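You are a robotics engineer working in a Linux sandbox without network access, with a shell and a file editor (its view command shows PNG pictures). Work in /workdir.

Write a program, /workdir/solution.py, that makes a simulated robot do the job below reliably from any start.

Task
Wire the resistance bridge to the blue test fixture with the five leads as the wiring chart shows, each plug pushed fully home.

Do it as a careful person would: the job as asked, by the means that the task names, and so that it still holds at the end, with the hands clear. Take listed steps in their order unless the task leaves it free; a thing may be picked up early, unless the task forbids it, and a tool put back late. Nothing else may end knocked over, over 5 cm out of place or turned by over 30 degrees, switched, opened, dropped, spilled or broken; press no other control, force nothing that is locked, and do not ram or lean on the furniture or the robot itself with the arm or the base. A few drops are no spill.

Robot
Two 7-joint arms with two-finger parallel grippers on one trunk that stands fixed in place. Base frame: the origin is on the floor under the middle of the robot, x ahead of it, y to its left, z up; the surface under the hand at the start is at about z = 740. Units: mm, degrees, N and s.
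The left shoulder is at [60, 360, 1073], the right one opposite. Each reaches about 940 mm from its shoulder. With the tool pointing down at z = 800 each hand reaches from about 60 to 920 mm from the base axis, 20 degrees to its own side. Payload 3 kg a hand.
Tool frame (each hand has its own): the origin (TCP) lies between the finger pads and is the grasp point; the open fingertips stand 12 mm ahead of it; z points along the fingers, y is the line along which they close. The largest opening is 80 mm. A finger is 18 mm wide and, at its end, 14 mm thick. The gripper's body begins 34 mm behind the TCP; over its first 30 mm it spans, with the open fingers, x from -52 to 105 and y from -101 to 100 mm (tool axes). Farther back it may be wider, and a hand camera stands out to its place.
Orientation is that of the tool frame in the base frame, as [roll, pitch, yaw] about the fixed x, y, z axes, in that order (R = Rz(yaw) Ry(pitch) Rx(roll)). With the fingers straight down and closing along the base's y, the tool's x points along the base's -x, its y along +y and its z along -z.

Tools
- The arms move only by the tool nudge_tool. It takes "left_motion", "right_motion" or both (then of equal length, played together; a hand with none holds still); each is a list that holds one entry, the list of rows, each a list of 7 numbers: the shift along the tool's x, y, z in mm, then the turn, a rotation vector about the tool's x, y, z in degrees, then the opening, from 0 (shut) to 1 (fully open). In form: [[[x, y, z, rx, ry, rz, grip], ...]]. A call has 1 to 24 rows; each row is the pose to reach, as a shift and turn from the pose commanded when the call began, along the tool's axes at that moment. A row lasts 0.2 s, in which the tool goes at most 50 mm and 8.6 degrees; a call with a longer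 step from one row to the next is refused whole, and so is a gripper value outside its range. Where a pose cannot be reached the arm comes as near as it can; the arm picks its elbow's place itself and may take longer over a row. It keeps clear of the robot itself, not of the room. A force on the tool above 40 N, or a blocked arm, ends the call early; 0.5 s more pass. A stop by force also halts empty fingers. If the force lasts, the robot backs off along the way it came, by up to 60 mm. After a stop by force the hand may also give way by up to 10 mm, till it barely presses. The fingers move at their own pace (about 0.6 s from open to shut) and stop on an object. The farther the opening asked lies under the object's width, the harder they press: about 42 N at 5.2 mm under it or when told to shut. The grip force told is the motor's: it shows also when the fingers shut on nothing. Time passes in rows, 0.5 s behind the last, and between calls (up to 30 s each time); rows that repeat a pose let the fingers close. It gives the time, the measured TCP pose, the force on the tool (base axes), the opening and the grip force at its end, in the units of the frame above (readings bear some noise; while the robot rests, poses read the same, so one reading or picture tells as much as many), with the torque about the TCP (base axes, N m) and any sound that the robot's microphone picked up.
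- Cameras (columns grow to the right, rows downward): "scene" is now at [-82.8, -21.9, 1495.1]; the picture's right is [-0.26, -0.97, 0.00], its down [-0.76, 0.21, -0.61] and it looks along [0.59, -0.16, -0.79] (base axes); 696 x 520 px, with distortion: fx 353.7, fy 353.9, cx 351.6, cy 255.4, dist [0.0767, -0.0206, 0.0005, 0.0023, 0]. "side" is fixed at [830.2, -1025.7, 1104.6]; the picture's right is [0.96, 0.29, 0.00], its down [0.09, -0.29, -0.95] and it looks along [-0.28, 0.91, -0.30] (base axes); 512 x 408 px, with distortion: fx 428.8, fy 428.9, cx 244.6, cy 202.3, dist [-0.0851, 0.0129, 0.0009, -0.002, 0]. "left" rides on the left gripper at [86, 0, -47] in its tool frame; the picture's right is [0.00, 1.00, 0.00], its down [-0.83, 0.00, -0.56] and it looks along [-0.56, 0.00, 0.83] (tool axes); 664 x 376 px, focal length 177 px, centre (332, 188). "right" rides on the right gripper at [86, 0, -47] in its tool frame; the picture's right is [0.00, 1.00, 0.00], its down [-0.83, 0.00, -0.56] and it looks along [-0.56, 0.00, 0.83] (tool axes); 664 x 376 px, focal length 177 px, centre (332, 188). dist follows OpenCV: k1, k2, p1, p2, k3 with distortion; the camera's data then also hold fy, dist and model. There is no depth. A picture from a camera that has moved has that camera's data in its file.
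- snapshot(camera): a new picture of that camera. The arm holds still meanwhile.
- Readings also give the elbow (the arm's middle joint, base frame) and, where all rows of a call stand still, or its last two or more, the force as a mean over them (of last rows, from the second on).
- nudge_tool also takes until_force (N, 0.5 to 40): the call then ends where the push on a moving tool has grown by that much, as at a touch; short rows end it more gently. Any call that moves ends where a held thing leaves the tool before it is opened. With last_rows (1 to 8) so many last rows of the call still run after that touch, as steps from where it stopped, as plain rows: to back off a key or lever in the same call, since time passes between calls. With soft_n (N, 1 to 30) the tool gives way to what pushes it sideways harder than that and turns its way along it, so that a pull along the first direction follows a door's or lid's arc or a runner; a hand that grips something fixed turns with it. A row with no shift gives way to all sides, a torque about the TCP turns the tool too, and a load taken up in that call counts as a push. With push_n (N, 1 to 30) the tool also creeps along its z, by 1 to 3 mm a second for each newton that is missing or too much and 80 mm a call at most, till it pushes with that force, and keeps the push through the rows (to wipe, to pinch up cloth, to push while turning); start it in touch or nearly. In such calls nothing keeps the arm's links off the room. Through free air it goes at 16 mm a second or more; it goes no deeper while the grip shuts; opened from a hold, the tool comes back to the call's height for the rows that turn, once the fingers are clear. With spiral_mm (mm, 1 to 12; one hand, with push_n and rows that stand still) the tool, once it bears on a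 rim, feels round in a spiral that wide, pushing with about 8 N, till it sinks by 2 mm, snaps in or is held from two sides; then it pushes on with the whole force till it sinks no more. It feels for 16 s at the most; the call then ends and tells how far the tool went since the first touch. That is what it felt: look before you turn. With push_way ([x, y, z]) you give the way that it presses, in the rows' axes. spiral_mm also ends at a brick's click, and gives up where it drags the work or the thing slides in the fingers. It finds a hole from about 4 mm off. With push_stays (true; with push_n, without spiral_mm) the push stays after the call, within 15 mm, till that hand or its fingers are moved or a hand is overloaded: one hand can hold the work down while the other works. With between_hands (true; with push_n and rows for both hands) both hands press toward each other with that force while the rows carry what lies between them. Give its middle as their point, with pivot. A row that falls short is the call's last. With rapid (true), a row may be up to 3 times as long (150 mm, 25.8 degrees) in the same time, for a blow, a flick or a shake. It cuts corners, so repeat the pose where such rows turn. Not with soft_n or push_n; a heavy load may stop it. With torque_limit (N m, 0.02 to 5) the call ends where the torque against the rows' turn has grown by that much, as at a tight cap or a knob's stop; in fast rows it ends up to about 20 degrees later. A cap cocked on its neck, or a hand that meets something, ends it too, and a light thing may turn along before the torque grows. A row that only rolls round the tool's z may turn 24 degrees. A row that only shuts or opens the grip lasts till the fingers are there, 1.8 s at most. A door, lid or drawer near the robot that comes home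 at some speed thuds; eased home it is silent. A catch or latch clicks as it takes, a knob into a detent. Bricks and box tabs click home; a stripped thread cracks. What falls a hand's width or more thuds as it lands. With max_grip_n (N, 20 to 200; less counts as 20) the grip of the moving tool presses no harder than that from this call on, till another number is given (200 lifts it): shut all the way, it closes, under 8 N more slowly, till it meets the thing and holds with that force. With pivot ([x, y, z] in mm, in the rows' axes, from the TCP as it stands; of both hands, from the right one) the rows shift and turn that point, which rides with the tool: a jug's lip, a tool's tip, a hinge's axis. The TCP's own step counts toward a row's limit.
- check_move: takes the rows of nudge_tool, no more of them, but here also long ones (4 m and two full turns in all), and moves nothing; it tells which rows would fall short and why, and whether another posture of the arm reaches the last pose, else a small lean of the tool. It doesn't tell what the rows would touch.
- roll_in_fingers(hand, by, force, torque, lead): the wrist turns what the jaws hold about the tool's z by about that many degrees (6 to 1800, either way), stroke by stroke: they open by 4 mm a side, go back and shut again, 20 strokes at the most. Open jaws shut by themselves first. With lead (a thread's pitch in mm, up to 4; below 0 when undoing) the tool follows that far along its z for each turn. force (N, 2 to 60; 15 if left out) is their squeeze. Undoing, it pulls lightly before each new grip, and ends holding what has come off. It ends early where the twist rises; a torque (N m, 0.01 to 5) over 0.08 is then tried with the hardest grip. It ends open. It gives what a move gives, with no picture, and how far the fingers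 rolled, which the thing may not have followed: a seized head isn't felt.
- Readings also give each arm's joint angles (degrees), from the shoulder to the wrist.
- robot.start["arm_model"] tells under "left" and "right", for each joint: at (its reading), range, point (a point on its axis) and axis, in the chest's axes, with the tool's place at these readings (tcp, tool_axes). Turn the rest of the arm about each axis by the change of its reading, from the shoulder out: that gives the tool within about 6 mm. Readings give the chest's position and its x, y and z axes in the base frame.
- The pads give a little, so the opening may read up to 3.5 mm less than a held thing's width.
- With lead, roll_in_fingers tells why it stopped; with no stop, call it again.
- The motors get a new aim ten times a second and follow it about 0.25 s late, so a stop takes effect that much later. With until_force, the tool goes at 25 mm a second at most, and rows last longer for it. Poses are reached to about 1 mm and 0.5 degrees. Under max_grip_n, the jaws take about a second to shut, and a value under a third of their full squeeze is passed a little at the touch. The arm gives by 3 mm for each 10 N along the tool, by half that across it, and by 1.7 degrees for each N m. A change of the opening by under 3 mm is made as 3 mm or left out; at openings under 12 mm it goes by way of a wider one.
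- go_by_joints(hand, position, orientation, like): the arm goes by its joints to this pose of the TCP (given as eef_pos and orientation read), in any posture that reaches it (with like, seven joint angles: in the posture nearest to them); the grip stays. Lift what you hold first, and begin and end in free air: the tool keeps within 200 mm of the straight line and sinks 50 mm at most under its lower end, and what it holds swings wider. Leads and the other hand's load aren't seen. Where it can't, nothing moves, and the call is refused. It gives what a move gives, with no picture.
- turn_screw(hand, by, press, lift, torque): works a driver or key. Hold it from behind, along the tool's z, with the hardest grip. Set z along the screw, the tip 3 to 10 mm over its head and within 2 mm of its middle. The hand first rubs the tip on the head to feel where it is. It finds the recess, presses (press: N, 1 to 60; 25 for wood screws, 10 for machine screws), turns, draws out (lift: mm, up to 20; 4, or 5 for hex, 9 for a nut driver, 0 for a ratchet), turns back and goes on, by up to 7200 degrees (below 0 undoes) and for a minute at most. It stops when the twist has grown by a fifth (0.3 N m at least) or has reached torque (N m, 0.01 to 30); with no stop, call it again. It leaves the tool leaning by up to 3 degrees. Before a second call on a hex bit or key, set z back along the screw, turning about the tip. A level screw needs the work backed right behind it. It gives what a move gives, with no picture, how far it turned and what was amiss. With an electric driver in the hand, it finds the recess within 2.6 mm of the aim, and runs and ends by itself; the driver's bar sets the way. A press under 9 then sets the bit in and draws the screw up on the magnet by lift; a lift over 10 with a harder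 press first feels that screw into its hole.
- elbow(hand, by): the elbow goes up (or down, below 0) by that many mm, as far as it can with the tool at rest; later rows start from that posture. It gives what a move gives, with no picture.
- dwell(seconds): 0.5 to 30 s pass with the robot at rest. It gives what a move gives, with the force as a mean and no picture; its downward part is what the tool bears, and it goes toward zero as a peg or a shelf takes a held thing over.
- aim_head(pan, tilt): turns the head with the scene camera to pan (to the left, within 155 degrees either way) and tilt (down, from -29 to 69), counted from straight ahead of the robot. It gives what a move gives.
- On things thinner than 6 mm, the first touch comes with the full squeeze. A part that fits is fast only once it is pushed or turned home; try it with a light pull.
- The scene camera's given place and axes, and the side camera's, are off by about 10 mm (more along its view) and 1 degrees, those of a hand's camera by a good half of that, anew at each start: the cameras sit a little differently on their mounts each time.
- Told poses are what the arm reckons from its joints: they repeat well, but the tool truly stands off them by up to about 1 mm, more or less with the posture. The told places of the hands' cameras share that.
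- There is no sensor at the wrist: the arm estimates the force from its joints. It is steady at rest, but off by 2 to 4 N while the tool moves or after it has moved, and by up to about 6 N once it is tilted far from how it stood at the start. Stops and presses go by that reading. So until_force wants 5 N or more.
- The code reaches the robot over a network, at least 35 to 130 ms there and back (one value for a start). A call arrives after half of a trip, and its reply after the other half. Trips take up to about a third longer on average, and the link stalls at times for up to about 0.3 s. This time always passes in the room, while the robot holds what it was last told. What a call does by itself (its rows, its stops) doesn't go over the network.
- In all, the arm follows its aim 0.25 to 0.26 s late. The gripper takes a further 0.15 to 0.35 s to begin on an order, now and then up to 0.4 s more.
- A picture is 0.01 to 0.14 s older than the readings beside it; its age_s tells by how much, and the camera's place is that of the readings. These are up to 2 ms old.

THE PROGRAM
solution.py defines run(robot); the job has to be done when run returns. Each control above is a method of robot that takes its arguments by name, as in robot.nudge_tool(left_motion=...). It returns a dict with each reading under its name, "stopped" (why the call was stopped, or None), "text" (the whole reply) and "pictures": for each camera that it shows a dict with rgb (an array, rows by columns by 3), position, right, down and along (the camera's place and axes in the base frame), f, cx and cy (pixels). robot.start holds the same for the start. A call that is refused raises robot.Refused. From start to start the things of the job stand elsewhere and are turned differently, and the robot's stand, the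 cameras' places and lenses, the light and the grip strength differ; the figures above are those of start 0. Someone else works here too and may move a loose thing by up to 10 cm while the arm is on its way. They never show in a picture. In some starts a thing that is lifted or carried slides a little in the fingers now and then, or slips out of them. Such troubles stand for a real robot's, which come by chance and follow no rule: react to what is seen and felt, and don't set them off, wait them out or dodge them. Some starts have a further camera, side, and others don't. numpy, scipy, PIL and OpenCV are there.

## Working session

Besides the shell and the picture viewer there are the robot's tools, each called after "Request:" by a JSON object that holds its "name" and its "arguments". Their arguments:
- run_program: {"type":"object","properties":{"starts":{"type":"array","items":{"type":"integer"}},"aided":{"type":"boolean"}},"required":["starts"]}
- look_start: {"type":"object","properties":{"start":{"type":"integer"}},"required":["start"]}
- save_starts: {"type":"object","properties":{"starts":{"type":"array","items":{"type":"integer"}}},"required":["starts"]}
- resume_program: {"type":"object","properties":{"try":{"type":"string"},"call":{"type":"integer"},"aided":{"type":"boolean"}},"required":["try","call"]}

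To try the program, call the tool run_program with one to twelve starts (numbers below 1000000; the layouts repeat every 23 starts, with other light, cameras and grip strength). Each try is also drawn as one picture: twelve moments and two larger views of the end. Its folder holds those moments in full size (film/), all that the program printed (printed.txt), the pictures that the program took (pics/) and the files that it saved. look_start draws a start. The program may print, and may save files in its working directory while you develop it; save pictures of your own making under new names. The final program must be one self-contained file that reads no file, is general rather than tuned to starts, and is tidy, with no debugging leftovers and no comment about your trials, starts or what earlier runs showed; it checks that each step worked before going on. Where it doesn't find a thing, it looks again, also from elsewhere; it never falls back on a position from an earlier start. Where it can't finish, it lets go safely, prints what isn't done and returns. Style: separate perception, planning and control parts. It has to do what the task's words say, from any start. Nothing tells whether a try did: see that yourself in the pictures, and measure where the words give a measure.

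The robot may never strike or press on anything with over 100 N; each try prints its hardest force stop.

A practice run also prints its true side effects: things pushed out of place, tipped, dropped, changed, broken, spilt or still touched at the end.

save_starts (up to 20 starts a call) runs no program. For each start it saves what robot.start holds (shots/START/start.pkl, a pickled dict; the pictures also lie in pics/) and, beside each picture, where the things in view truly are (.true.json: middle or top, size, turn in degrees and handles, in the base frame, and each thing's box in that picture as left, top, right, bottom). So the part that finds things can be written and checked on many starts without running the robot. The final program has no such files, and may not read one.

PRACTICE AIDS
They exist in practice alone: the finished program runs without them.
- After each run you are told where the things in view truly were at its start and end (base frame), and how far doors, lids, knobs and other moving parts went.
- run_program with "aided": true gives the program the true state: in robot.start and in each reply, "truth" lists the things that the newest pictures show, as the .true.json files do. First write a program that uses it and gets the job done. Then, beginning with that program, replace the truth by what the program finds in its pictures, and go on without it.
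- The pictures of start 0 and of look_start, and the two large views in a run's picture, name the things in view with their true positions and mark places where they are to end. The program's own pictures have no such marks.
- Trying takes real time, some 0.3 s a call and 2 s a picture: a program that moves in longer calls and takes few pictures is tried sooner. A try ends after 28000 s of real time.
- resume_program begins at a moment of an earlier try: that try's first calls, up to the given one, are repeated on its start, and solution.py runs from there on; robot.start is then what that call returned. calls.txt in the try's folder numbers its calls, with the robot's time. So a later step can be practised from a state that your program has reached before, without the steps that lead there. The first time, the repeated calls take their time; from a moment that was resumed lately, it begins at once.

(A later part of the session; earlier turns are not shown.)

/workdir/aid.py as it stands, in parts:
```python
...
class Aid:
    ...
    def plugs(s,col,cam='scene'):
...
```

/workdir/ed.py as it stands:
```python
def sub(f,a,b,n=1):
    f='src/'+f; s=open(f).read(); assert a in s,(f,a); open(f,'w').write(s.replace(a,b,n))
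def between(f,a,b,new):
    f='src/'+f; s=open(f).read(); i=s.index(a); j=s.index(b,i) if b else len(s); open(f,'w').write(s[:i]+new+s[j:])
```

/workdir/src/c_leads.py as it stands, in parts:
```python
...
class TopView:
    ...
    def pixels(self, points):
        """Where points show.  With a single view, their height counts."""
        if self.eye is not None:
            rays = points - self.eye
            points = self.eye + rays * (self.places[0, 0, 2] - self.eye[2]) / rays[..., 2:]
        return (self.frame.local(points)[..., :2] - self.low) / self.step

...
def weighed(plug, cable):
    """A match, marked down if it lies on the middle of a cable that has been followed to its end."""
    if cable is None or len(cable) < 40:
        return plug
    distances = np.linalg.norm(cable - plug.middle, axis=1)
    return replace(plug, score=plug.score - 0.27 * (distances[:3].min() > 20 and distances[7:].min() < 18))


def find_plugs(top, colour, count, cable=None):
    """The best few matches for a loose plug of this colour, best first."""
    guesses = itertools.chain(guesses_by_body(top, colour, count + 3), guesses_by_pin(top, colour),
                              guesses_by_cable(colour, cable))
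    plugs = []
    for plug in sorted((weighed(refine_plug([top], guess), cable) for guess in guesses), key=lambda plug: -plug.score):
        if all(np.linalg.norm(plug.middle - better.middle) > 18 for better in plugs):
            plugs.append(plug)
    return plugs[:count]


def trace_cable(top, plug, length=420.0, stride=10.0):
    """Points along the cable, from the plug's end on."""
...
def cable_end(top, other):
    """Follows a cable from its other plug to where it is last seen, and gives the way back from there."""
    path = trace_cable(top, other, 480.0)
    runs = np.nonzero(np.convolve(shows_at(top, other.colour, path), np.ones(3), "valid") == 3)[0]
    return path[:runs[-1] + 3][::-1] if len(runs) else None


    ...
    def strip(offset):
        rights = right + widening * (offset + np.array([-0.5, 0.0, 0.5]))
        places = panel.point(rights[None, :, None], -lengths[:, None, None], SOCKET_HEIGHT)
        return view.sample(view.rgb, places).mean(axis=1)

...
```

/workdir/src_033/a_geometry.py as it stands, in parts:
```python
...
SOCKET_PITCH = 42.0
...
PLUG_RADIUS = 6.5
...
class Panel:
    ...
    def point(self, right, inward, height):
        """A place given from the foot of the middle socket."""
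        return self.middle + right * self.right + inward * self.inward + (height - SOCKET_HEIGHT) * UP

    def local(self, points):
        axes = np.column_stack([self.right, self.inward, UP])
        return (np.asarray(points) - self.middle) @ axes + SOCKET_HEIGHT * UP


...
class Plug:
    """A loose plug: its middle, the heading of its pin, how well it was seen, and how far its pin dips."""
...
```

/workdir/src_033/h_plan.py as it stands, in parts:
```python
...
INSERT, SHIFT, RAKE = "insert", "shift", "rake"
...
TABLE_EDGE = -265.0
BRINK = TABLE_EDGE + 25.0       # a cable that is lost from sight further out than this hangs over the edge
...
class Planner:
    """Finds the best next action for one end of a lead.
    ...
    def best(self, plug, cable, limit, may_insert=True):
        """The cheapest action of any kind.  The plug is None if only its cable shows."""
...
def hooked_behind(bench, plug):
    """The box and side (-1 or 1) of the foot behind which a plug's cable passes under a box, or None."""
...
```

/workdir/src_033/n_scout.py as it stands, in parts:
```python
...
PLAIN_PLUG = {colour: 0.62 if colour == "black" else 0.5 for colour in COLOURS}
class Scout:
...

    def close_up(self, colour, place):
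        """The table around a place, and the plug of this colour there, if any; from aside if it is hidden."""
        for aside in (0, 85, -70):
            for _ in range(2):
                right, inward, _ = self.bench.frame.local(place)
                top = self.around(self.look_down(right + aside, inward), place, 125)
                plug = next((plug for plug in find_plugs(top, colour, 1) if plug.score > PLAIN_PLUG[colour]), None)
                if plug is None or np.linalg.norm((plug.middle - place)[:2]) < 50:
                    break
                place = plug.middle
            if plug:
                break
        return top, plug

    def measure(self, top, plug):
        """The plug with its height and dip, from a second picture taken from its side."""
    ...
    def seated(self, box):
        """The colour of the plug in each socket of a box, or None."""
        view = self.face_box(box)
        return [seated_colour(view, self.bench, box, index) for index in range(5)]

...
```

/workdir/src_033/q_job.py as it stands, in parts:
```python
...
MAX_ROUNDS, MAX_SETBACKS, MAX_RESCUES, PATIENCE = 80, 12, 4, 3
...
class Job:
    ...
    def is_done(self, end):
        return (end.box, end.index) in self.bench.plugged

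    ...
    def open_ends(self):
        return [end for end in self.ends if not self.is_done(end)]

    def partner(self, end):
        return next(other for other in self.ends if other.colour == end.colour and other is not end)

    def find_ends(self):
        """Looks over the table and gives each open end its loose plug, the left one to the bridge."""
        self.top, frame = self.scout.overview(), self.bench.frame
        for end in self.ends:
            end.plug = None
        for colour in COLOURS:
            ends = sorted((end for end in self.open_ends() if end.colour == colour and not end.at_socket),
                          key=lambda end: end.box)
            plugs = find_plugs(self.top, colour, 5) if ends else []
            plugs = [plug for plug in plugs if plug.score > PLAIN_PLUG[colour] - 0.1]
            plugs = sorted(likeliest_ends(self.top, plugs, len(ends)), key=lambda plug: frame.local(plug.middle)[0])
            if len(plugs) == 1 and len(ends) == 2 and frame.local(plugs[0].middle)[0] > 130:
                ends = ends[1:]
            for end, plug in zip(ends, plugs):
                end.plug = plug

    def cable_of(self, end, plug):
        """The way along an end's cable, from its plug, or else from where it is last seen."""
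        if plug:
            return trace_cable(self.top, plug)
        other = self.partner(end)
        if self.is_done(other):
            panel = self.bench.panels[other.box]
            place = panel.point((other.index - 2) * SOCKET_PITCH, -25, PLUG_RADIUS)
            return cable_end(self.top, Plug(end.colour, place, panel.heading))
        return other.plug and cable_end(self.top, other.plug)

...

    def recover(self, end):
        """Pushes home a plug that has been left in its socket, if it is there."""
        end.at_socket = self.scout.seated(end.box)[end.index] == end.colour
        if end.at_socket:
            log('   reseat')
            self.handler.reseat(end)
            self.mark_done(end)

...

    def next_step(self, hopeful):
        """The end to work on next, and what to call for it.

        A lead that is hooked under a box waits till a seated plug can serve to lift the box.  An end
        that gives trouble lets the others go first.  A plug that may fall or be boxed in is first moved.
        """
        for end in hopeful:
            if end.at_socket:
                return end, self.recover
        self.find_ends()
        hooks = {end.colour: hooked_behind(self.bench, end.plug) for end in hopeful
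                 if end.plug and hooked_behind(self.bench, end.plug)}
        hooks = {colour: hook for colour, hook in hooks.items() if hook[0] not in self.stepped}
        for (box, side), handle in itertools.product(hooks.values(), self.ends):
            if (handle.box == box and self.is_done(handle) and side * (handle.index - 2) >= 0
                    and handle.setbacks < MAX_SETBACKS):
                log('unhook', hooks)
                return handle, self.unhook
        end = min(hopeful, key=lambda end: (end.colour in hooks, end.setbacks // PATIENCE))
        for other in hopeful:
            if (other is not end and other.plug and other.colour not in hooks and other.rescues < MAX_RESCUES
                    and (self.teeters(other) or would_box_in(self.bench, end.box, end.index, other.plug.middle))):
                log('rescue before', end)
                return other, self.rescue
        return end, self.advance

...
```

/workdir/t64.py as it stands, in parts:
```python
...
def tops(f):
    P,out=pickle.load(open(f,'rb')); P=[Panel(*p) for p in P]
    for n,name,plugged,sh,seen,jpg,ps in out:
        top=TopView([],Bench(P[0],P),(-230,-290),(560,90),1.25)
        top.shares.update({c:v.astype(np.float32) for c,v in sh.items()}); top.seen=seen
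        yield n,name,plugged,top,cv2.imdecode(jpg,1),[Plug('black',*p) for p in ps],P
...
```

```bash
cd /workdir && cat src/p_hand.py; cat t65.py; cat ed.py; cat mk.sh
```

```text
# =============================================================================
# Control: handling a lead
# =============================================================================

PLUG_WIDTHS = (9.5, 13.8)
TOUCH_FORCE, PULL_FORCE, DRAG_FORCE, FIRM_PUSH, HARD_PUSH = 7.0, 10.0, 14.0, 17.0, 26.0
ROCKING = (0.0, 2.5, -2.5, 5.0, -5.0, 0.0)
ENTERED = 4.0
BOX_LIFT, BOX_STEP = 13.0, 33.0


class Mishap(Exception):
    """A step didn't work, and may be tried again."""


class Hemmed(Mishap):
    """Another lead keeps the fingers from getting a good hold of the plug."""


class Handler:
    """Carries out the planner's actions.  Each begins and ends at the travelling height."""

    def __init__(self, arm, scout):
        self.arm, self.scout, self.bench = arm, scout, scout.bench
        self.taken = self.rest_force = None
        self.aim = 0.0      # how far to the right of where they are seen the sockets are felt

    def raised(self, pose, height=TRAVEL_HEIGHT):
        return within_reach(pose.at_height(self.bench.table + height))

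    def inland(self, pose):
        """The pose, moved in from the front edge of the table."""
        frame = self.bench.frame
        return pose.shifted(max(0.0, -185.0 - frame.local(pose.position)[1]) * frame.inward)

    def rise(self):
        pose = self.arm.pose
        waypoints = [pose.shifted(40 * UP)] if pose.position[2] < self.bench.table + TRAVEL_HEIGHT - 50 else []
        self.arm.go(*waypoints, self.raised(pose, TRAVEL_HEIGHT + 6), step=20.0)

    def come_down(self, pose, beyond=3.0):
        """Brings the fingertips down to a pose, or on to what they meet before."""
        hover = pose.shifted(16 * UP)
        if not (self.arm.go(self.raised(pose), pose.at_height(self.bench.table + 80), step=30.0)
                and self.arm.go(hover, step=5.0, until_force=DRAG_FORCE)):
            raise Mishap("the way down is blocked")
        self.arm.settle(hover)
        if not self.arm.is_at(hover):
            raise Mishap("the place is out of reach")
        self.arm.go(pose.shifted(-beyond * UP), step=2.0, until_force=TOUCH_FORCE)
        log('    down', self.arm.position - pose.position, self.arm.force, self.arm.reply['stopped'] is not None, self.arm.reading('joint angles'))

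    def release(self):
        self.arm.grip(max(self.arm.opening, RELEASE_OPENING))
        self.taken = None
        self.rise()
        self.shed()

    def shed(self):
        """Leaves no cable on the fingers, where it would drag the boxes along."""
        arm = self.arm
        for angle in (55.0, 60.0, 64.0):
            before = self.scout.view()
            arm.grip(arm.FULL_OPENING)
            if not hangs_on_fingers(before, self.scout.view()):
                arm.go(self.raised(arm.pose, CLEAR_HEIGHT))
                break
            if arm.go(self.raised(replace(arm.pose, lean=0.0), CLEAR_HEIGHT), step=5.0, until_force=PULL_FORCE):
                arm.sway(angle)
                arm.sway(-angle)
            arm.grip(RELEASE_OPENING)
        arm.opening = RELEASE_OPENING

    def take(self, action):
        """Shuts the fingers on a lead."""
        self.arm.opening = action.opening
        self.come_down(action.pose)
        if self.arm.position[2] > action.pose.position[2] + (2.5 if action.kind == INSERT else 8.0):
            raise Hemmed("a finger stands on another lead")
        self.arm.grip(0.0)
        self.taken = self.arm.pose
        log('    took', self.arm.width, self.arm.position - action.pose.position)

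    def lift(self):
        """Lifts what has been taken, first drawing it out from under seated plugs; False if it is held fast."""
        under = any(plug.distance(self.taken.position) < 25 for plug in self.bench.seated_plugs(bottom=0))
        free = self.taken.shifted(-35.0 * under * self.bench.frame.inward)
        return (self.arm.go(self.taken.shifted(8 * UP), free.shifted(8 * UP), step=4.0, until_force=DRAG_FORCE)
                and self.arm.go(free.shifted(40 * UP), self.raised(self.inland(free)),
                                step=5.0, until_force=PULL_FORCE))

    def lay(self, pose):
        """Sets down what the fingers hold."""
        if self.arm.go(self.raised(pose), pose.at_height(self.bench.table + 80), step=20.0):
            self.arm.go(pose.shifted(12 * UP), step=5.0, until_force=DRAG_FORCE)
            self.arm.go(pose, step=3.0, until_force=TOUCH_FORCE)
        self.release()

    def let_go(self):
        """Puts back whatever the fingers still hold, and rises."""
        if self.taken and self.arm.width > 0.5 and self.arm.position[2] > self.taken.position[2] + 10:
            self.rise()
            self.lay(self.inland(self.taken))
        else:
            self.release()

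    def shift(self, action):
        self.take(action)
        if self.arm.width < 0.5:
            raise Mishap("the fingers shut on nothing")
        if not (self.lift()
                and self.arm.go(*action.detour, self.raised(action.end), step=5.0, until_force=PULL_FORCE)):
            log('    shift stopped', self.arm.reply['stopped'], self.arm.force)
            raise Mishap("the lead is caught, or has slipped")
        self.lay(action.end)

    def rake(self, action):
        self.arm.opening = action.opening
        self.come_down(action.pose)
        if self.arm.position[2] > action.pose.position[2] + 8.0:
            raise Hemmed("the hand stands on another lead")
        end = action.end.at_height(self.arm.position[2] + 0.6)
        free = self.arm.go(end, step=5.0, until_force=DRAG_FORCE)
        log('    raked', self.arm.position - end.position, self.arm.force, self.arm.reply['stopped'])
        self.arm.nudge(3 * unit(action.pose.position - action.end.position) + 3 * UP)
        self.rise()
        if not free:
            raise Mishap("the lead is caught")

    def check_hold(self):
        if not PLUG_WIDTHS[0] < self.arm.width < PLUG_WIDTHS[1]:
            log('    width', self.arm.width, self.arm.reply['stopped'], self.bench.frame.local(self.arm.position))
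            raise Mishap("no single plug is between the fingers")

    def at_socket(self, end, hold, depth):
        panel = self.bench.panels[end.box]
        return hold.at_socket(panel, end.index, depth).shifted(self.aim * panel.right)

    def tip_place(self, end, hold):
        """The held plug's tip against the mouth of the socket: to the right, in, and up."""
        panel = self.bench.panels[end.box]
        mouth = panel.socket(end.index) + self.aim * panel.right
        return panel.local(self.arm.position + self.arm.axes @ hold.tip) - panel.local(mouth)

    def insert(self, action, end):
        """Takes a loose plug to its socket and pushes it home."""
        arm, plug = self.arm, action.plug
        self.take(action)
        self.check_hold()
        taken, shut = self.taken, replace(plug, middle=plug.along(-action.behind), heading=self.taken.heading)
        hold = Hold((shut.along(action.behind + PIN_TIP) - taken.position) @ taken.axes * [1, 0, 1],
                    taken.lean + plug.dip)
        front = self.raised(self.at_socket(end, hold, -45))
        moved = self.lift() and arm.go(replace(front, position=arm.position), front, step=25.0)
        self.check_hold()
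        if not moved:
            raise Mishap("the lead is caught")
        view = self.scout.view()
        back = arm.position + arm.axes @ hold.tip - (PIN_TIP - BODY_BACK) * direction(front.heading)
        if held_colour(view, self.bench, arm.pose, back) != end.colour:
            raise Mishap("another plug is between the fingers")
        moved = self.scout.follow(view, end.box, SURE_MATCH)
        if moved is None or moved > FAR_MOVE:
            self.scout.face_box(end.box)
        arm.go(self.raised(self.at_socket(end, hold, -30)), step=20.0)
        end.at_socket = True
        if not arm.go(self.at_socket(end, hold, -25).shifted(20 * UP), self.at_socket(end, hold, -9),
                      step=5.0, until_force=DRAG_FORCE):
            raise Mishap("the way to the socket is blocked")
        self.check_hold()
        if not any(self.enter(end, hold, offset) for offset in (0.0, 4.0, -4.0)):
            self.withdraw(end)
            raise Mishap("the pin didn't find the socket")
        self.push_home(end, hold)

    def take_seated(self, end, depth, lean):
        """Takes hold of a plug that is this deep in its socket."""
        hold = Hold.usual(lean)
        self.arm.opening = RELEASE_OPENING
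        self.come_down(self.at_socket(end, hold, depth), beyond=0.0)
        self.arm.settle(self.at_socket(end, hold, depth), tolerance=0.4)
        self.rest_force, self.arm.snapped = self.arm.force, False
        self.arm.grip(0.0)
        self.check_hold()
        return hold

    def reseat(self, end):
        """Pushes home a plug that has been left in its socket."""
        hold = self.take_seated(end, HOME_DEPTH - 5, reseat_lean(self.bench, end.box, end.index))
        place = self.bench.panels[end.box].point((end.index - 2) * SOCKET_PITCH, -130, touch_height(INSERT_LEAN))
        self.taken = Pose(place, self.arm.pose.heading, INSERT_LEAN)
        self.push_home(end, hold)

    def step_box_back(self, end):
        """Lifts a box's front by a seated plug and sets it down further back, so that its feet step over a cable."""
        arm, panel = self.arm, self.bench.panels[end.box]
        self.take_seated(end, HOME_DEPTH + 1.5, INSERT_LEAN)
        start = arm.position
        for shift in (BOX_LIFT * UP, BOX_STEP * panel.inward):
            if not arm.go(arm.pose.shifted(shift), step=2.0, until_force=HARD_PUSH):
                break
        arm.go(arm.pose.shifted(-BOX_LIFT * UP - 2.0 * panel.inward), step=2.0)
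        log('    step', panel.local(arm.position) - panel.local(start), (arm.force - self.rest_force) @ hand_axes(panel.heading, 0) * [-1, -1, -1], arm.width, arm.reply['stopped'])
        self.bench.panels[end.box] = Panel(panel.middle + (arm.position - start) * [1, 1, 0], panel.heading)
        self.release()

    def withdraw(self, end):
        """Draws the plug back from the panel, or leaves it in its socket if that holds it."""
        back = self.arm.pose.shifted(-35 * self.bench.panels[end.box].inward)
        if not self.arm.go(back, step=2.0, until_force=TOUCH_FORCE + 2):
            log('    left in', self.arm.position - back.position)
            self.release()

    def enter(self, end, hold, offset):
        """Feels the pin into the socket, aiming this much above it; whether it went in."""
        arm, inward = self.arm, self.bench.panels[end.box].inward
        before = self.at_socket(end, hold, -9).shifted(offset * UP)
        arm.settle(before, tolerance=0.4)
        if not arm.is_at(before):
            raise Mishap("the socket is out of reach")
        self.rest_force, arm.snapped = arm.force, False
        arm.go(before.shifted(23 * inward), step=1.5, until_force=TOUCH_FORCE)
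        log('    enter', offset, self.tip_place(end, hold), 'aim %.1f' % self.aim, arm.snapped)
        if self.tip_place(end, hold)[1] < ENTERED + 2 and arm.width > PLUG_WIDTHS[0]:
            arm.nudge(np.zeros(3), rows=4, push_n=11.0, spiral_mm=5.0, push_way=[*map(float, inward @ arm.axes)])
            log('    spiral', self.tip_place(end, hold), str(arm.reply['stopped'])[31:50], arm.snapped)
        self.check_hold()
        if self.tip_place(end, hold)[1] < ENTERED and not arm.snapped:
            arm.nudge(-10 * inward)
            return False
        return True

    def push_home(self, end, hold):
        """Pushes an entered plug till it snaps in, and lets go of it.

        A plug that slants in the fingers finds its socket too high or too low, and would wedge.
        So the hand first turns about the pin by as much, and then rocks if need be.
        """
        arm, panel, tilt = self.arm, self.bench.panels[end.box], 0.0
        aside, _, rise = self.tip_place(end, hold)
        slant = np.degrees(np.clip(rise, -7, 7) / np.linalg.norm(hold.tip)) if abs(rise) > 0.8 else 0.0
        pivot = panel.socket(end.index) + 4 * panel.inward
        for angle in slant + np.array(ROCKING):
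            if not arm.snapped and angle != tilt and self.may_tilt(end, hold, angle - tilt, pivot):
                arm.tilt(angle - tilt, pivot)
                log('      rock %.1f' % angle, self.tip_place(end, hold), '%.1f' % arm.pose.lean, 'SNAP' * arm.snapped)
                tilt = angle
            self.press(end, hold, FIRM_PUSH, HOME_DEPTH + 4)
        self.press(end, hold, HARD_PUSH, HOME_DEPTH + 5)
        arm.nudge(-0.2 * max((self.rest_force - arm.force) @ panel.inward - 4, 0) * panel.inward)
        if not arm.snapped:
            self.withdraw(end)
            raise Mishap("the plug didn't go home")
        self.aim += 0.5 * np.clip(aside, -2, 2)
        self.release()

    def may_tilt(self, end, hold, angle, pivot):
        """Whether the hand, tilted by so much, would keep off the box till the plug is home."""
        pose, rest = self.arm.pose, max(HOME_DEPTH - self.tip_place(end, hold)[1], 0.0)
        tilted = replace(pose, lean=pose.lean + angle)
        tilted.position = pivot + tilted.axes @ pose.axes.T @ (pose.position - pivot) + rest * direction(pose.heading)
        return angle > 0 or clears([self.bench.boxes()[end.box]], tilted)

    def press(self, end, hold, force, depth):
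        """Pushes in short steps till the plug snaps in, or this force or depth is reached."""
        arm, inward = self.arm, self.bench.panels[end.box].inward
        while not arm.snapped and self.tip_place(end, hold)[1] < depth:
            if (self.rest_force - arm.force) @ inward >= force or not arm.nudge(1.2 * inward):
                break
            log('      push', self.tip_place(end, hold)[[1, 0, 2]], (arm.force - self.rest_force) @ hand_axes(heading_of(inward), 0) * [1, 1, -1], '%.1f' % arm.width, '%.1f %.1f' % (arm.pose.heading - heading_of(inward), arm.pose.lean - hold.lean), 'SNAP' * arm.snapped)
from t64 import *
import multiprocessing as mp
cv2.setNumThreads(1)
def one(f):
    out=[]
    for n,name,plugged,top,im,ps,P in tops(f):
        if (0,4) not in plugged or 'start215' in f: continue
        c=cable_end(top,Plug('black',P[0].point(84,-25,PLUG_RADIUS),P[0].heading))
        if c is None: continue
        lc=P[1].local(c)
        if (np.hypot(lc[:,0]-42,lc[:,1]+50)<22).any() and not (ps and ps[0].score>.78): continue
        old=likeliest_ends(top,[p for p in ps if p.score>.52],1)
        if old and np.linalg.norm((old[0].middle-c[0])[:2])<45 and old[0].score>.8: continue
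        qs=find_plugs(top,'black',5,c)
        best=likeliest_ends(top,[p for p in qs if p.score>.52],1)
        at=[round(p.score,2) for p in qs if np.linalg.norm((p.middle-c[0])[:2])<45]
        d=np.linalg.norm((best[0].middle-c[0])[:2]) if best else 999
        out.append((f[6:-4],name,len(c),P[0].local(c[0])[:2].round().tolist(),round(d),at,[(P[0].local(p.middle)[:2].round().tolist(),round(p.score,2)) for p in best]))
    return out
with mp.Pool(2) as pool: R=sum(pool.map(one,sorted(glob.glob('cache/*.pkl')),1),[])
print(len(R),sum(r[4]<45 for r in R))
for r in R:
    if r[4]>=45: print(*r)
def sub(f,a,b,n=1):
    f='src/'+f; s=open(f).read(); assert a in s,(f,a); open(f,'w').write(s.replace(a,b,n))
def between(f,a,b,new):
    f='src/'+f; s=open(f).read(); i=s.index(a); j=s.index(b,i) if b else len(s); open(f,'w').write(s[:i]+new+s[j:])
#!/bin/bash
cat src/[a-y]_*.py dbg.py "$@" > solution.py
```

```bash
cd /workdir && cat t64.py; ls cache | wc -l; ls runs 2>/dev/null | tail -3; ls -d */ | head -30
```

```text
from tl import *
def tops(f):
    P,out=pickle.load(open(f,'rb')); P=[Panel(*p) for p in P]
    for n,name,plugged,sh,seen,jpg,ps in out:
        top=TopView([],Bench(P[0],P),(-230,-290),(560,90),1.25)
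        top.shares.update({c:v.astype(np.float32) for c,v in sh.items()}); top.seen=seen
        yield n,name,plugged,top,cv2.imdecode(jpg,1),[Plug('black',*p) for p in ps],P
if __name__=='__main__':
    ims=[]; N=0; D=[]
    for f in sorted(glob.glob('cache/*.pkl')):
        for n,name,plugged,top,im,ps,P in tops(f):
            if (0,4) not in plugged: continue
            c=cable_end(top,Plug('black',P[0].point(84,-25,PLUG_RADIUS),P[0].heading))
            if c is None: continue
            lc=P[1].local(c)
            if (np.hypot(lc[:,0]-42,lc[:,1]+50)<22).any() and not (ps and ps[0].score>.78): continue
            best=likeliest_ends(top,[p for p in ps if p.score>.52],1); N+=1
            d=np.linalg.norm((best[0].middle-c[0])[:2]) if best else 999
            if d<45: D.append((d,len(c),best[0].score)); continue
            print(f[6:-4],name,len(c),P[0].local(c[0])[:2].round(),[(P[0].local(p.middle)[:2].round().tolist(),round(p.score,2)) for p in best+ps[:1]])
            for q in top.pixels(c): cv2.circle(im,tuple(np.round(q).astype(int)),1,(255,255,255),-1)
            for p in best: cv2.circle(im,tuple(np.round(top.pixels(p.middle)).astype(int)),12,(255,0,255),1)
            im=cv2.resize(im[::-1][40:,30:560],None,fx=.6,fy=.6,interpolation=cv2.INTER_AREA); cv2.putText(im,f[6:9]+' '+f[-7:-4]+' '+name,(2,12),0,.4,(0,255,255),1); ims.append(im)
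    print(N,len(D),np.percentile(D,[1,10,50,90,99],axis=0))
    while len(ims)%5: ims.append(0*ims[0])
    cv2.imwrite('v/a.png',np.vstack([np.hstack(ims[i:i+5]) for i in range(0,min(len(ims),50),5)]))
35
033_start230
033_start231
033_start232
cache/
pics/
runs/
shots/
src/
src_018/
src_020/
src_026/
src_027/
src_030/
src_033/
start0/
v/
```

```bash
cd /workdir && ls shots | tr '\n' ' '; ls shots/0/ shots/0/pics 2>/dev/null | head -20; python - <<'E'
import json,glob
f=sorted(glob.glob('shots/*/pics/*scene.true.json'))[0]
print(f); print(open(f).read()[:1800])
E
```

```text
0 1 10 11 12 13 14 15 16 17 18 19 2 20 21 22 23 24 25 3 4 5 6 7 8 9 shots/0/:
pics
start.pkl

shots/0/pics:
000_left.json
000_left.png
000_left.true.json
000_right.json
000_right.png
000_right.true.json
000_scene.json
000_scene.png
000_scene.true.json
000_side.json
000_side.png
000_side.true.json
shots/0/pics/000_scene.true.json
{"time_s": 0.0, "things": [{"name": "blue test lead", "centre": [515.0, -334.0, 742.0], "corners": [[672.0, -503.0, 746.0], [672.0, -503.0, 746.0], [358.0, -166.0, 746.0], [358.0, -166.0, 746.0]], "top_z": 746.0, "box": [360, 185, 436, 290]}, {"name": "blue banana plug", "centre": [340.0, -147.0, 746.0], "size": [13.0, 13.0, 57.0], "yaw": 43.0, "tilt": 90, "foot_top_z": [740.0, 753.0], "box": [347, 289, 360, 307]}, {"name": "blue banana plug", "centre": [690.0, -522.0, 746.0], "size": [13.0, 13.0, 57.0], "yaw": 43.0, "tilt": 90, "foot_top_z": [740.0, 753.0], "box": [435, 175, 444, 186]}, {"name": "red test lead", "centre": [503.0, -242.0, 742.0], "corners": [[331.0, -88.0, 746.0], [674.0, -395.0, 746.0], [674.0, -395.0, 746.0], [331.0, -88.0, 746.0]], "top_z": 746.0, "box": [331, 190, 403, 306]}, {"name": "red banana plug", "centre": [311.0, -71.0, 746.0], "size": [13.0, 13.0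, 57.0], "yaw": 48.0, "tilt": 90, "foot_top_z": [740.0, 753.0], "box": [319, 305, 333, 325]}, {"name": "red banana plug", "centre": [694.0, -412.0, 746.0], "size": [13.0, 13.0, 57.0], "yaw": 48.0, "tilt": 90, "foot_top_z": [740.0, 753.0], "box": [402, 180, 410, 192]}, {"name": "black test lead", "centre": [607.0, -281.0, 744.0], "corners": [[450.0, -121.0, 746.0], [781.0, -426.0, 746.0], [781.0, -426.0, 746.0], [450.0, -121.0, 746.0]], "top_z": 746.0, "box": [333, 167, 402, 265]}, {"name": "black banana plug", "centre": [436.0, -99.0, 746.0], "size": [13.0, 13.0, 57.0], "yaw": 32.0, "tilt": 90, "foot_top_z": [738.0, 754.0], "box": [318, 263, 334, 278]}, {"name": "black banana plug", "centre": [799.0, -446.0, 746.0], "size": [13.0, 13.0, 57.0], "yaw": 41.0, "tilt": 90, "foot_top_z": [739.0, 754.0], "box": [401, 158, 410, 168]}, {"name": "yellow test lead", "centre": [542.0, -223.0, 743.0], "corners":
```

```bash
cd /workdir && cat > t66.py <<'E'
from t64 import *
ims=[]
for f in sorted(glob.glob('cache/*.pkl')):
    k=0
    for n,name,plugged,top,im,ps,P in tops(f):
        for p in ps:
            l=P[0].local(p.middle)
            if l[0]<-175 and p.score>.52:
                print(f[6:-4],name,l[:2].round(),'%.2f'%p.score,int(p.heading-P[0].heading))
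                if k==0:
                    im=im.copy(); cv2.circle(im,tuple(np.round(top.pixels(p.middle)).astype(int)),14,(255,0,255),1)
                    ims.append(im[::-1][:, :200].copy()); k=1
while len(ims)%6: ims.append(0*ims[0])
cv2.imwrite('v/a.png',np.vstack([np.hstack(ims[i:i+6]) for i in range(0,min(len(ims),12),6)]))
E
python t66.py | awk '{k=$1} c[k]++<2' | head -40
```

```text
027_start200 028 [-222. -188.] 0.59 6
027_start200 097 [-219. -199.] 0.69 -186
027_start201 028 [-218. -200.] 0.63 -185
027_start201 090 [-218. -201.] 0.60 -187
027_start202 028 [-220. -221.] 0.60 -185
027_start202 081 [-219. -226.] 0.60 -167
027_start203 029 [-217. -198.] 0.58 -14
027_start203 083 [-217. -197.] 0.55 -12
027_start204 143 [-217. -200.] 0.54 -14
027_start204 202 [-217. -200.] 0.56 -14
027_start205 026 [-217. -227.] 0.52 -15
027_start205 633 [-218. -229.] 0.57 -13
027_start206 117 [-216. -241.] 0.52 -161
027_start206 198 [-216. -243.] 0.55 -154
027_start207 029 [-219. -184.] 0.60 -185
027_start207 125 [-222. -182.] 0.61 -191
027_start208 028 [-219. -227.] 0.62 -167
027_start208 068 [-218. -228.] 0.61 -166
027_start209 030 [-217. -240.] 0.56 -156
027_start209 082 [-215. -240.] 0.56 -156
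027_start210 028 [-221. -258.] 0.55 -185
027_start210 582 [-219. -236.] 0.55 -15
027_start211 029 [-182. -268.] 0.67 70
027_start211 085 [-183. -268.] 0.66 67
030_start212 255 [-219. -238.] 0.58 -17
030_start214 030 [-222. -206.] 0.54 0
030_start214 108 [-195. -272.] 0.56 46
030_start215 028 [-220. -221.] 0.66 -184
030_start215 061 [-220. -230.] 0.59 -163
030_start216 027 [-218. -221.] 0.59 -183
030_start216 070 [-219. -224.] 0.65 -184
030_start217 030 [-218. -193.] 0.53 2
030_start217 086 [-220. -200.] 0.64 -186
030_start220 028 [-186. -266.] 0.60 66
030_start220 085 [-187. -267.] 0.59 66
030_start221 137 [-221. -174.] 0.60 -183
030_start221 299 [-221. -175.] 0.52 -182
030_start222 030 [-220. -197.] 0.62 -186
030_start222 059 [-220. -194.] 0.61 -185
030_start223 028 [-218. -189.] 0.54 -18
```

View /workdir/v/a.png

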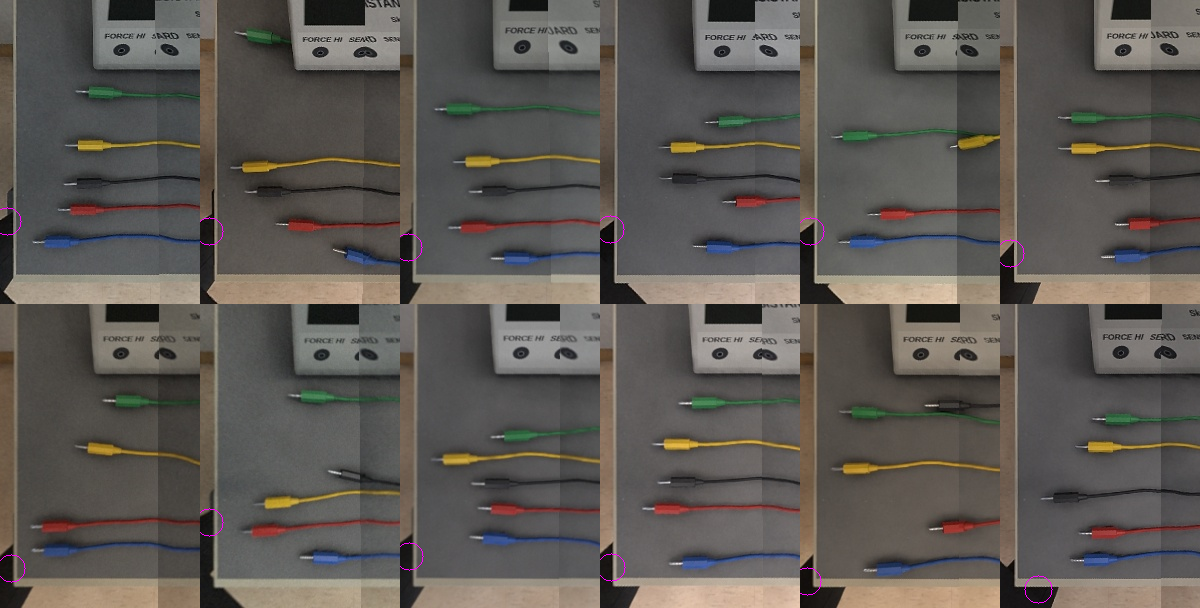

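```bash
cd /workdir && grep -n "TABLE_EDGE\|NOMINAL_TABLE =" src/*.py && sed -n 1,60p src/a_geometry.py
```

```text
src/a_geometry.py:25:NOMINAL_TABLE = 740.0
src/h_plan.py:102:TABLE_EDGE = -265.0
src/h_plan.py:103:BRINK = TABLE_EDGE + 25.0       # a cable that is lost from sight further out than this hangs over the edge
src/h_plan.py:215:            if shown[k - 1:k + 2].all() and self.bench.frame.local(cable[k])[1] > TABLE_EDGE:
src/q_job.py:133:        return (self.bench.frame.local(end.plug.middle)[1] < TABLE_EDGE + margin
"""Wires the resistance bridge to the test fixture as the wiring chart shows.

The right hand does the work with its own camera.  It measures both rows of
sockets and reads the chart.  Then, for one plug after another, it looks over
the table, frees the plug if it is hemmed in, feels it into its socket and
pushes till it snaps home.  Last, it checks both panels by eye.

Lengths are in mm, angles in degrees, and places in the robot's base frame.
"""
import itertools
from dataclasses import dataclass, field, replace

import cv2
import numpy as np
from scipy import ndimage
from scipy.optimize import least_squares
from scipy.spatial import cKDTree
from scipy.spatial.transform import Rotation

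# =============================================================================
# The things, and geometry
# =============================================================================

COLOURS = ("red", "yellow", "green", "blue", "black")
NOMINAL_TABLE = 740.0
SOCKET_HEIGHT = 40.0
SOCKET_PITCH = 42.0
SOCKET_RADIUS = 8.0
BRIDGE, FIXTURE = 0, 1
BOX_NAMES = ("bridge", "fixture")
PLUG_RADIUS = 6.5
PIN_TIP, BODY_FRONT, BODY_BACK, PLUG_END = 28.5, 10.5, -17.5, -28.5   # along a plug, from its middle
FOOT = (96.0, 16.0)     # the front feet of a box, to either side and inwards from its middle socket
WRIST_MIDDLE = 20.0
UP = np.array([0.0, 0.0, 1.0])


class Unfinished(Exception):
    """The job can't be carried on."""


def unit(vector):
    vector = np.asarray(vector, float)
    return vector / np.linalg.norm(vector)


def direction(heading):
    angle = np.radians(heading)
    return np.stack([np.cos(angle), np.sin(angle), 0.0 * angle], axis=-1)


def heading_of(vector):
    return np.degrees(np.arctan2(vector[1], vector[0]))


def wrap(angle):
    return (angle + 180.0) % 360.0 - 180.0


def unwound(heading):
```

```bash
cd /workdir && cat > /tmp/p1.py <<'E'
from ed import *
sub('a_geometry.py','NOMINAL_TABLE = 740.0\n','NOMINAL_TABLE = 740.0\nTABLE_LEFT, TABLE_EDGE = -208.0, -265.0     # the left and front edges, from the middle socket of the bridge\n')
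sub('h_plan.py','TABLE_EDGE = -265.0\n','')
sub('c_leads.py','''        if all(np.linalg.norm(plug.middle - better.middle) > 18 for better in plugs):
''','''        on_table = (top.frame.local(plug.middle)[:2] > (TABLE_LEFT, TABLE_EDGE)).all()
        if on_table and all(np.linalg.norm(plug.middle - better.middle) > 18 for better in plugs):
''')
sub('c_leads.py','def find_plugs(top, colour, count, cable=None):\n    """The best few matches for a loose plug of this colour, best first."""',
 'def find_plugs(top, colour, count, cable):\n    """The best few matches for a loose plug of this colour, best first.  Its cable is None if it isn\'t known."""')
sub('n_scout.py','def close_up(self, colour, place):','def close_up(self, colour, place, cable):')
sub('n_scout.py','''                plug = next((plug for plug in find_plugs(top, colour, 1) if plug.score > PLAIN_PLUG[colour]), None)
''','''                plugs = find_plugs(top, colour, 1, cable)
                plug = plugs[0] if plugs and plugs[0].score > PLAIN_PLUG[colour] else None
''')
sub('q_job.py','plugs = find_plugs(self.top, colour, 5) if ends else []','plugs = find_plugs(self.top, colour, 5, self.seated_cable(ends[0])) if ends else []')
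between('q_job.py','    def cable_of(self, end, plug):','    def recover(self, end):','''    def seated_cable(self, end):
        """The way from where an end's cable is last seen to its other plug, or None if that isn't seated."""
        other = self.partner(end)
        if not self.is_done(other):
            return None
        panel = self.bench.panels[other.box]
        place = panel.point((other.index - 2) * SOCKET_PITCH, -25, PLUG_RADIUS)
        return cable_end(self.top, Plug(end.colour, place, panel.heading))

    def cable_of(self, end, plug):
        """The way along an end's cable, from its plug, or else from where it is last seen."""
        if plug:
            return trace_cable(self.top, plug)
        other = self.partner(end)
        return cable_end(self.top, other.plug) if other.plug else self.seated_cable(end)

    def look_for(self, end):
        """A close look at an end's plug, where it seemed to be or else where its cable ends; either may be None."""
        near, places, cable = None, [end.plug.middle] if end.plug else [], self.cable_of(end, None)
        if (cable is not None and self.bench.frame.local(cable[0])[1] > BRINK
                and all(np.linalg.norm(cable[0] - place) > 60 for place in places)):
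            places.append(cable[0])
        for place in places:
            near, plug = self.scout.close_up(end.colour, place, self.seated_cable(end))
            if plug:
                return near, plug
        return near, None

    def plan(self, end, may_insert):
        """Finds the next action for an end."""
        near, plug = self.look_for(end)
        cable, limit = self.cable_of(end, plug), 9.0 + 2 * end.setbacks
        log('   plug', plug and (self.bench.frame.local(plug.middle)[:2], int(plug.heading), '%.2f' % plug.score), 'unseen' * (not end.plug))
        if cable is None:
            return None
        top = self.scout.strip(self.top.views + near.views) if near else self.top
        planner = Planner(self.bench, top, end)
        action = planner.best(plug, cable, limit, may_insert)
        if action and action.kind == INSERT:
            action = planner.best(self.scout.measure(near, plug), cable, limit, may_insert)
        return action

''')
E
PYTHONPATH=. python /tmp/p1.py && python t65.py; cat t52.py; ls runs | grep 201
```

```text
175 154
027_start201 090 49 [302.0, -144.0] 999 [np.float64(0.51)] []
027_start201 145 49 [301.0, -144.0] 999 [np.float64(0.49)] []
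027_start205 253 47 [383.0, -200.0] 47 [np.float64(0.4)] [([369.0, -155.0], np.float64(0.92))]
027_start209 201 49 [314.0, -215.0] 81 [] [([311.0, -134.0], np.float64(0.92))]
030_start216 803 17 [101.0, -205.0] 300 [0.57, 0.5] [([389.0, -122.0], 0.95)]
030_start222 702 49 [318.0, -85.0] 195 [] [([135.0, -150.0], np.float64(0.56))]
030_start223 533 48 [381.0, -158.0] 50 [np.float64(0.38)] [([380.0, -208.0], np.float64(0.85))]
033_start201 087 49 [304.0, -143.0] 999 [np.float64(0.5)] []
033_start201 138 49 [301.0, -144.0] 999 [np.float64(0.49)] []
033_start201 293 23 [83.0, -272.0] 999 [] []
033_start201 337 23 [83.0, -272.0] 141 [] [([-26.0, -184.0], 0.53)]
033_start201 380 23 [83.0, -272.0] 999 [] []
033_start201 409 23 [82.0, -270.0] 999 [0.45] []
033_start219 187 49 [384.0, -129.0] 999 [np.float64(0.48)] []
033_start224 087 49 [302.0, -143.0] 999 [np.float64(0.48)] []
033_start224 157 49 [300.0, -144.0] 999 [np.float64(0.49)] []
033_start226 704 49 [362.0, -52.0] 94 [] [([337.0, -143.0], np.float64(0.8))]
033_start228 484 49 [392.0, -205.0] 56 [np.float64(0.4)] [([362.0, -157.0], np.float64(0.75))]
033_start230 696 48 [326.0, -97.0] 45 [np.float64(0.54), np.float64(0.37)] [([335.0, -141.0], np.float64(0.79))]
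033_start231 249 49 [338.0, -228.0] 101 [np.float64(0.44), np.float64(0.38)] [([320.0, -128.0], np.float64(0.91))]
033_start232 532 49 [307.0, 22.0] 193 [np.float64(0.46)] [([241.0, -159.0], np.float64(0.61))]
from tl import *
import json
run='runs/'+sys.argv[1]
def load(n):
    j=json.load(open(f'{run}/pics/{n}_right.json')); j['rgb']=cv2.imread(f'{run}/pics/{n}_right.png')[...,::-1]; return j
names=sorted(f.split('/')[-1][:-10] for f in glob.glob(run+'/pics/*_right.png'))
names.sort(key=int)
V=[View(load(n),Mount(),24.) for n in names[1:]]; names=names[1:]
for k,v in enumerate(V):
    P=find_panels(v,740.)
    if len(P)==2 and k>0: P=sorted(P,key=lambda p:blueness(v,p)); break
m=Mount()
for _ in range(3): m,P,_m=calibrate(V[k:k+6],P,m)
for v in V: v.set_mount(m)
b=Bench(P[0],P,mat_colour(V[k+2],P[0]))
L=[b.frame.local(v.position) for v in V]

starts=[i for i in range(len(V)-3) if abs(L[i][0]-L[i+3][0])>440 and all(abs(L[i+j][2]-185)<25 and abs(L[i+j][0]-L[i+min(j+1,3)][0])<230 for j in range(4))]
print([(n,names[i]) for n,i in enumerate(starts)])
pickle.dump((m.turn,m.shift,[(p.middle,p.heading) for p in P],b.white,k,names,starts),open('t52.pkl','wb'))
ims=[]
for i in [starts[int(a)] for a in sys.argv[2:]]:
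    top=TopView(V[i:i+4],b,(-200,-290),(440,70),1.25)
    rgb=np.zeros(top.places.shape,np.float32); near=np.full(top.seen.shape,np.inf)
    for v in V[i:i+4]:
        d=np.where(behind_hand(v,top.places),np.inf,np.linalg.norm(top.places-v.position,axis=-1))
        rgb=np.where((d<near)[...,None],np.nan_to_num(v.sample(v.rgb,top.places)),rgb); near=np.minimum(near,d)
    im=rgb[::-1,:,::-1].astype(np.uint8).copy(); cv2.putText(im,names[i],(5,280),0,.6,(255,255,255),1); ims.append(im)
while len(ims)%3: ims.append(0*ims[0])
if ims: cv2.imwrite('v/a.png',np.vstack([np.hstack(ims[i:i+3]) for i in range(0,len(ims),3)]))
027_start201
028_start201
029_start201
033_start201
```

```bash
cd /workdir && cat > /tmp/p1.py <<'E'
from ed import *
sub('c_leads.py','''    """A match, marked down if it lies on the middle of a cable that has been followed to its end."""
    if cable is None or len(cable) < 40:''','''    """A match, marked down if it is black and lies on the middle of a cable that has been followed to its end."""
    if plug.colour != "black" or cable is None or len(cable) < 40:''')
between('q_job.py','    def next_step(self, hopeful):','        for other in hopeful:','''    def hooks(self):
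        """For each end whose cable is hooked under a box, the ends whose plugs could serve to lift that box."""
        hooks = {}
        for end in self.open_ends():
            hook = end.plug and hooked_behind(self.bench, end.plug)
            if hook and hook[0] not in self.stepped:
                hooks[end] = [handle for handle in self.ends if handle.box == hook[0]
                              and hook[1] * (handle.index - 2) >= 0 and handle.setbacks < MAX_SETBACKS]
        return hooks

    def next_step(self, hopeful):
        """The end to work on next, and what to call for it.

        A lead that is hooked under a box is freed early, as soon as a seated plug can serve to lift the box.
        An end that gives trouble lets the others go first.  A plug that may fall or be boxed in is first moved.
        """
        for end in hopeful:
            if end.at_socket:
                return end, self.recover
        self.find_ends()
        hooks = self.hooks()
        handles, hooked = sum(hooks.values(), []), [end.colour for end in hooks]
        for handle in filter(self.is_done, handles):
            log('unhook', hooked)
            self.ends.sort(key=lambda end: end not in hooks)
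            return handle, self.unhook
        end = min(hopeful, key=lambda end: (end.colour in hooked, end.setbacks // PATIENCE, end not in handles))
''')
sub('q_job.py','other.colour not in hooks and','other.colour not in hooked and')
E
PYTHONPATH=. python /tmp/p1.py && sed -n '/def hooks/,/def rescue/p' src/q_job.py && python t52.py 033_start201 0 2 4 6 8 10 12 14 16
```

```text
    def hooks(self):
        """For each end whose cable is hooked under a box, the ends whose plugs could serve to lift that box."""
        hooks = {}
        for end in self.open_ends():
            hook = end.plug and hooked_behind(self.bench, end.plug)
            if hook and hook[0] not in self.stepped:
                hooks[end] = [handle for handle in self.ends if handle.box == hook[0]
                              and hook[1] * (handle.index - 2) >= 0 and handle.setbacks < MAX_SETBACKS]
        return hooks

    def next_step(self, hopeful):
        """The end to work on next, and what to call for it.

        A lead that is hooked under a box is freed early, as soon as a seated plug can serve to lift the box.
        An end that gives trouble lets the others go first.  A plug that may fall or be boxed in is first moved.
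        """
        for end in hopeful:
            if end.at_socket:
                return end, self.recover
        self.find_ends()
        hooks = self.hooks()
        handles, hooked = sum(hooks.values(), []), [end.colour for end in hooks]
        for handle in filter(self.is_done, handles):
            log('unhook', hooked)
            self.ends.sort(key=lambda end: end not in hooks)
            return handle, self.unhook
        end = min(hopeful, key=lambda end: (end.colour in hooked, end.setbacks // PATIENCE, end not in handles))
        for other in hopeful:
            if (other is not end and other.plug and other.colour not in hooked and other.rescues < MAX_RESCUES
                    and (self.teeters(other) or would_box_in(self.bench, end.box, end.index, other.plug.middle))):
                log('rescue before', end)
                return other, self.rescue
        return end, self.advance

    def rescue(self, end):
[(0, '028'), (1, '087'), (2, '138'), (3, '182'), (4, '233'), (5, '293'), (6, '337'), (7, '380'), (8, '409'), (9, '443'), (10, '474'), (11, '479'), (12, '525'), (13, '565'), (14, '600'), (15, '642'), (16, '689'), (17, '744'), (18, '783'), (19, '810'), (20, '846'), (21, '885'), (22, '920'), (23, '956'), (24, '995'), (25, '1020'), (26, '1046'), (27, '1071')]
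```

View /workdir/v/a.png

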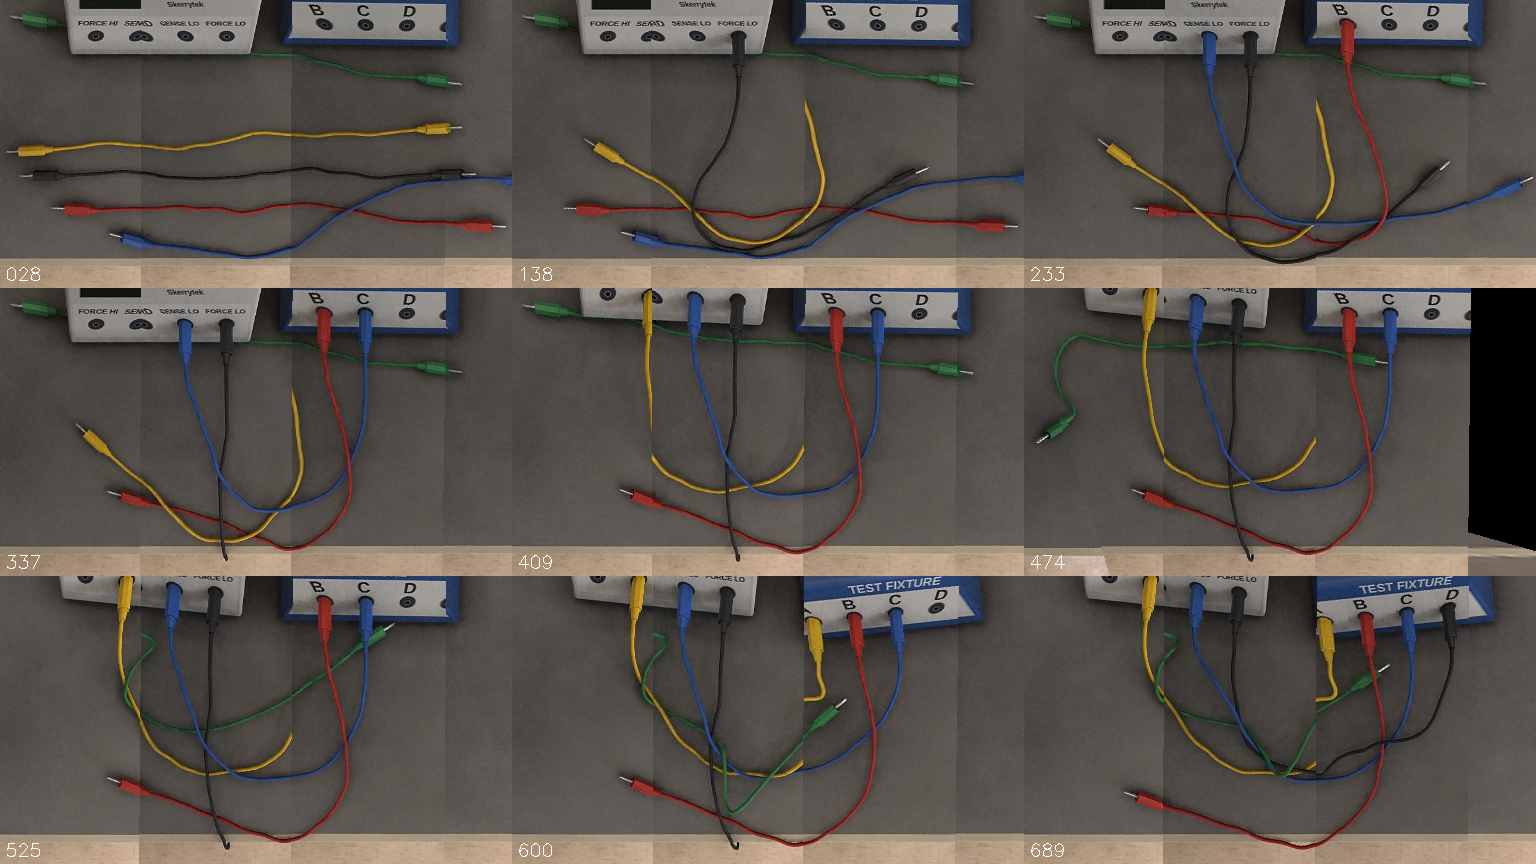

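```bash
cd /workdir && python final.py && python -c "import solution" && cp solution.py final_034.py && rm -rf src_034 && cp -r src src_034 && wc -l solution.py && grep -n "log(" solution.py | grep -v "np.log"
```

```text
1939 lines
1939 solution.py
```

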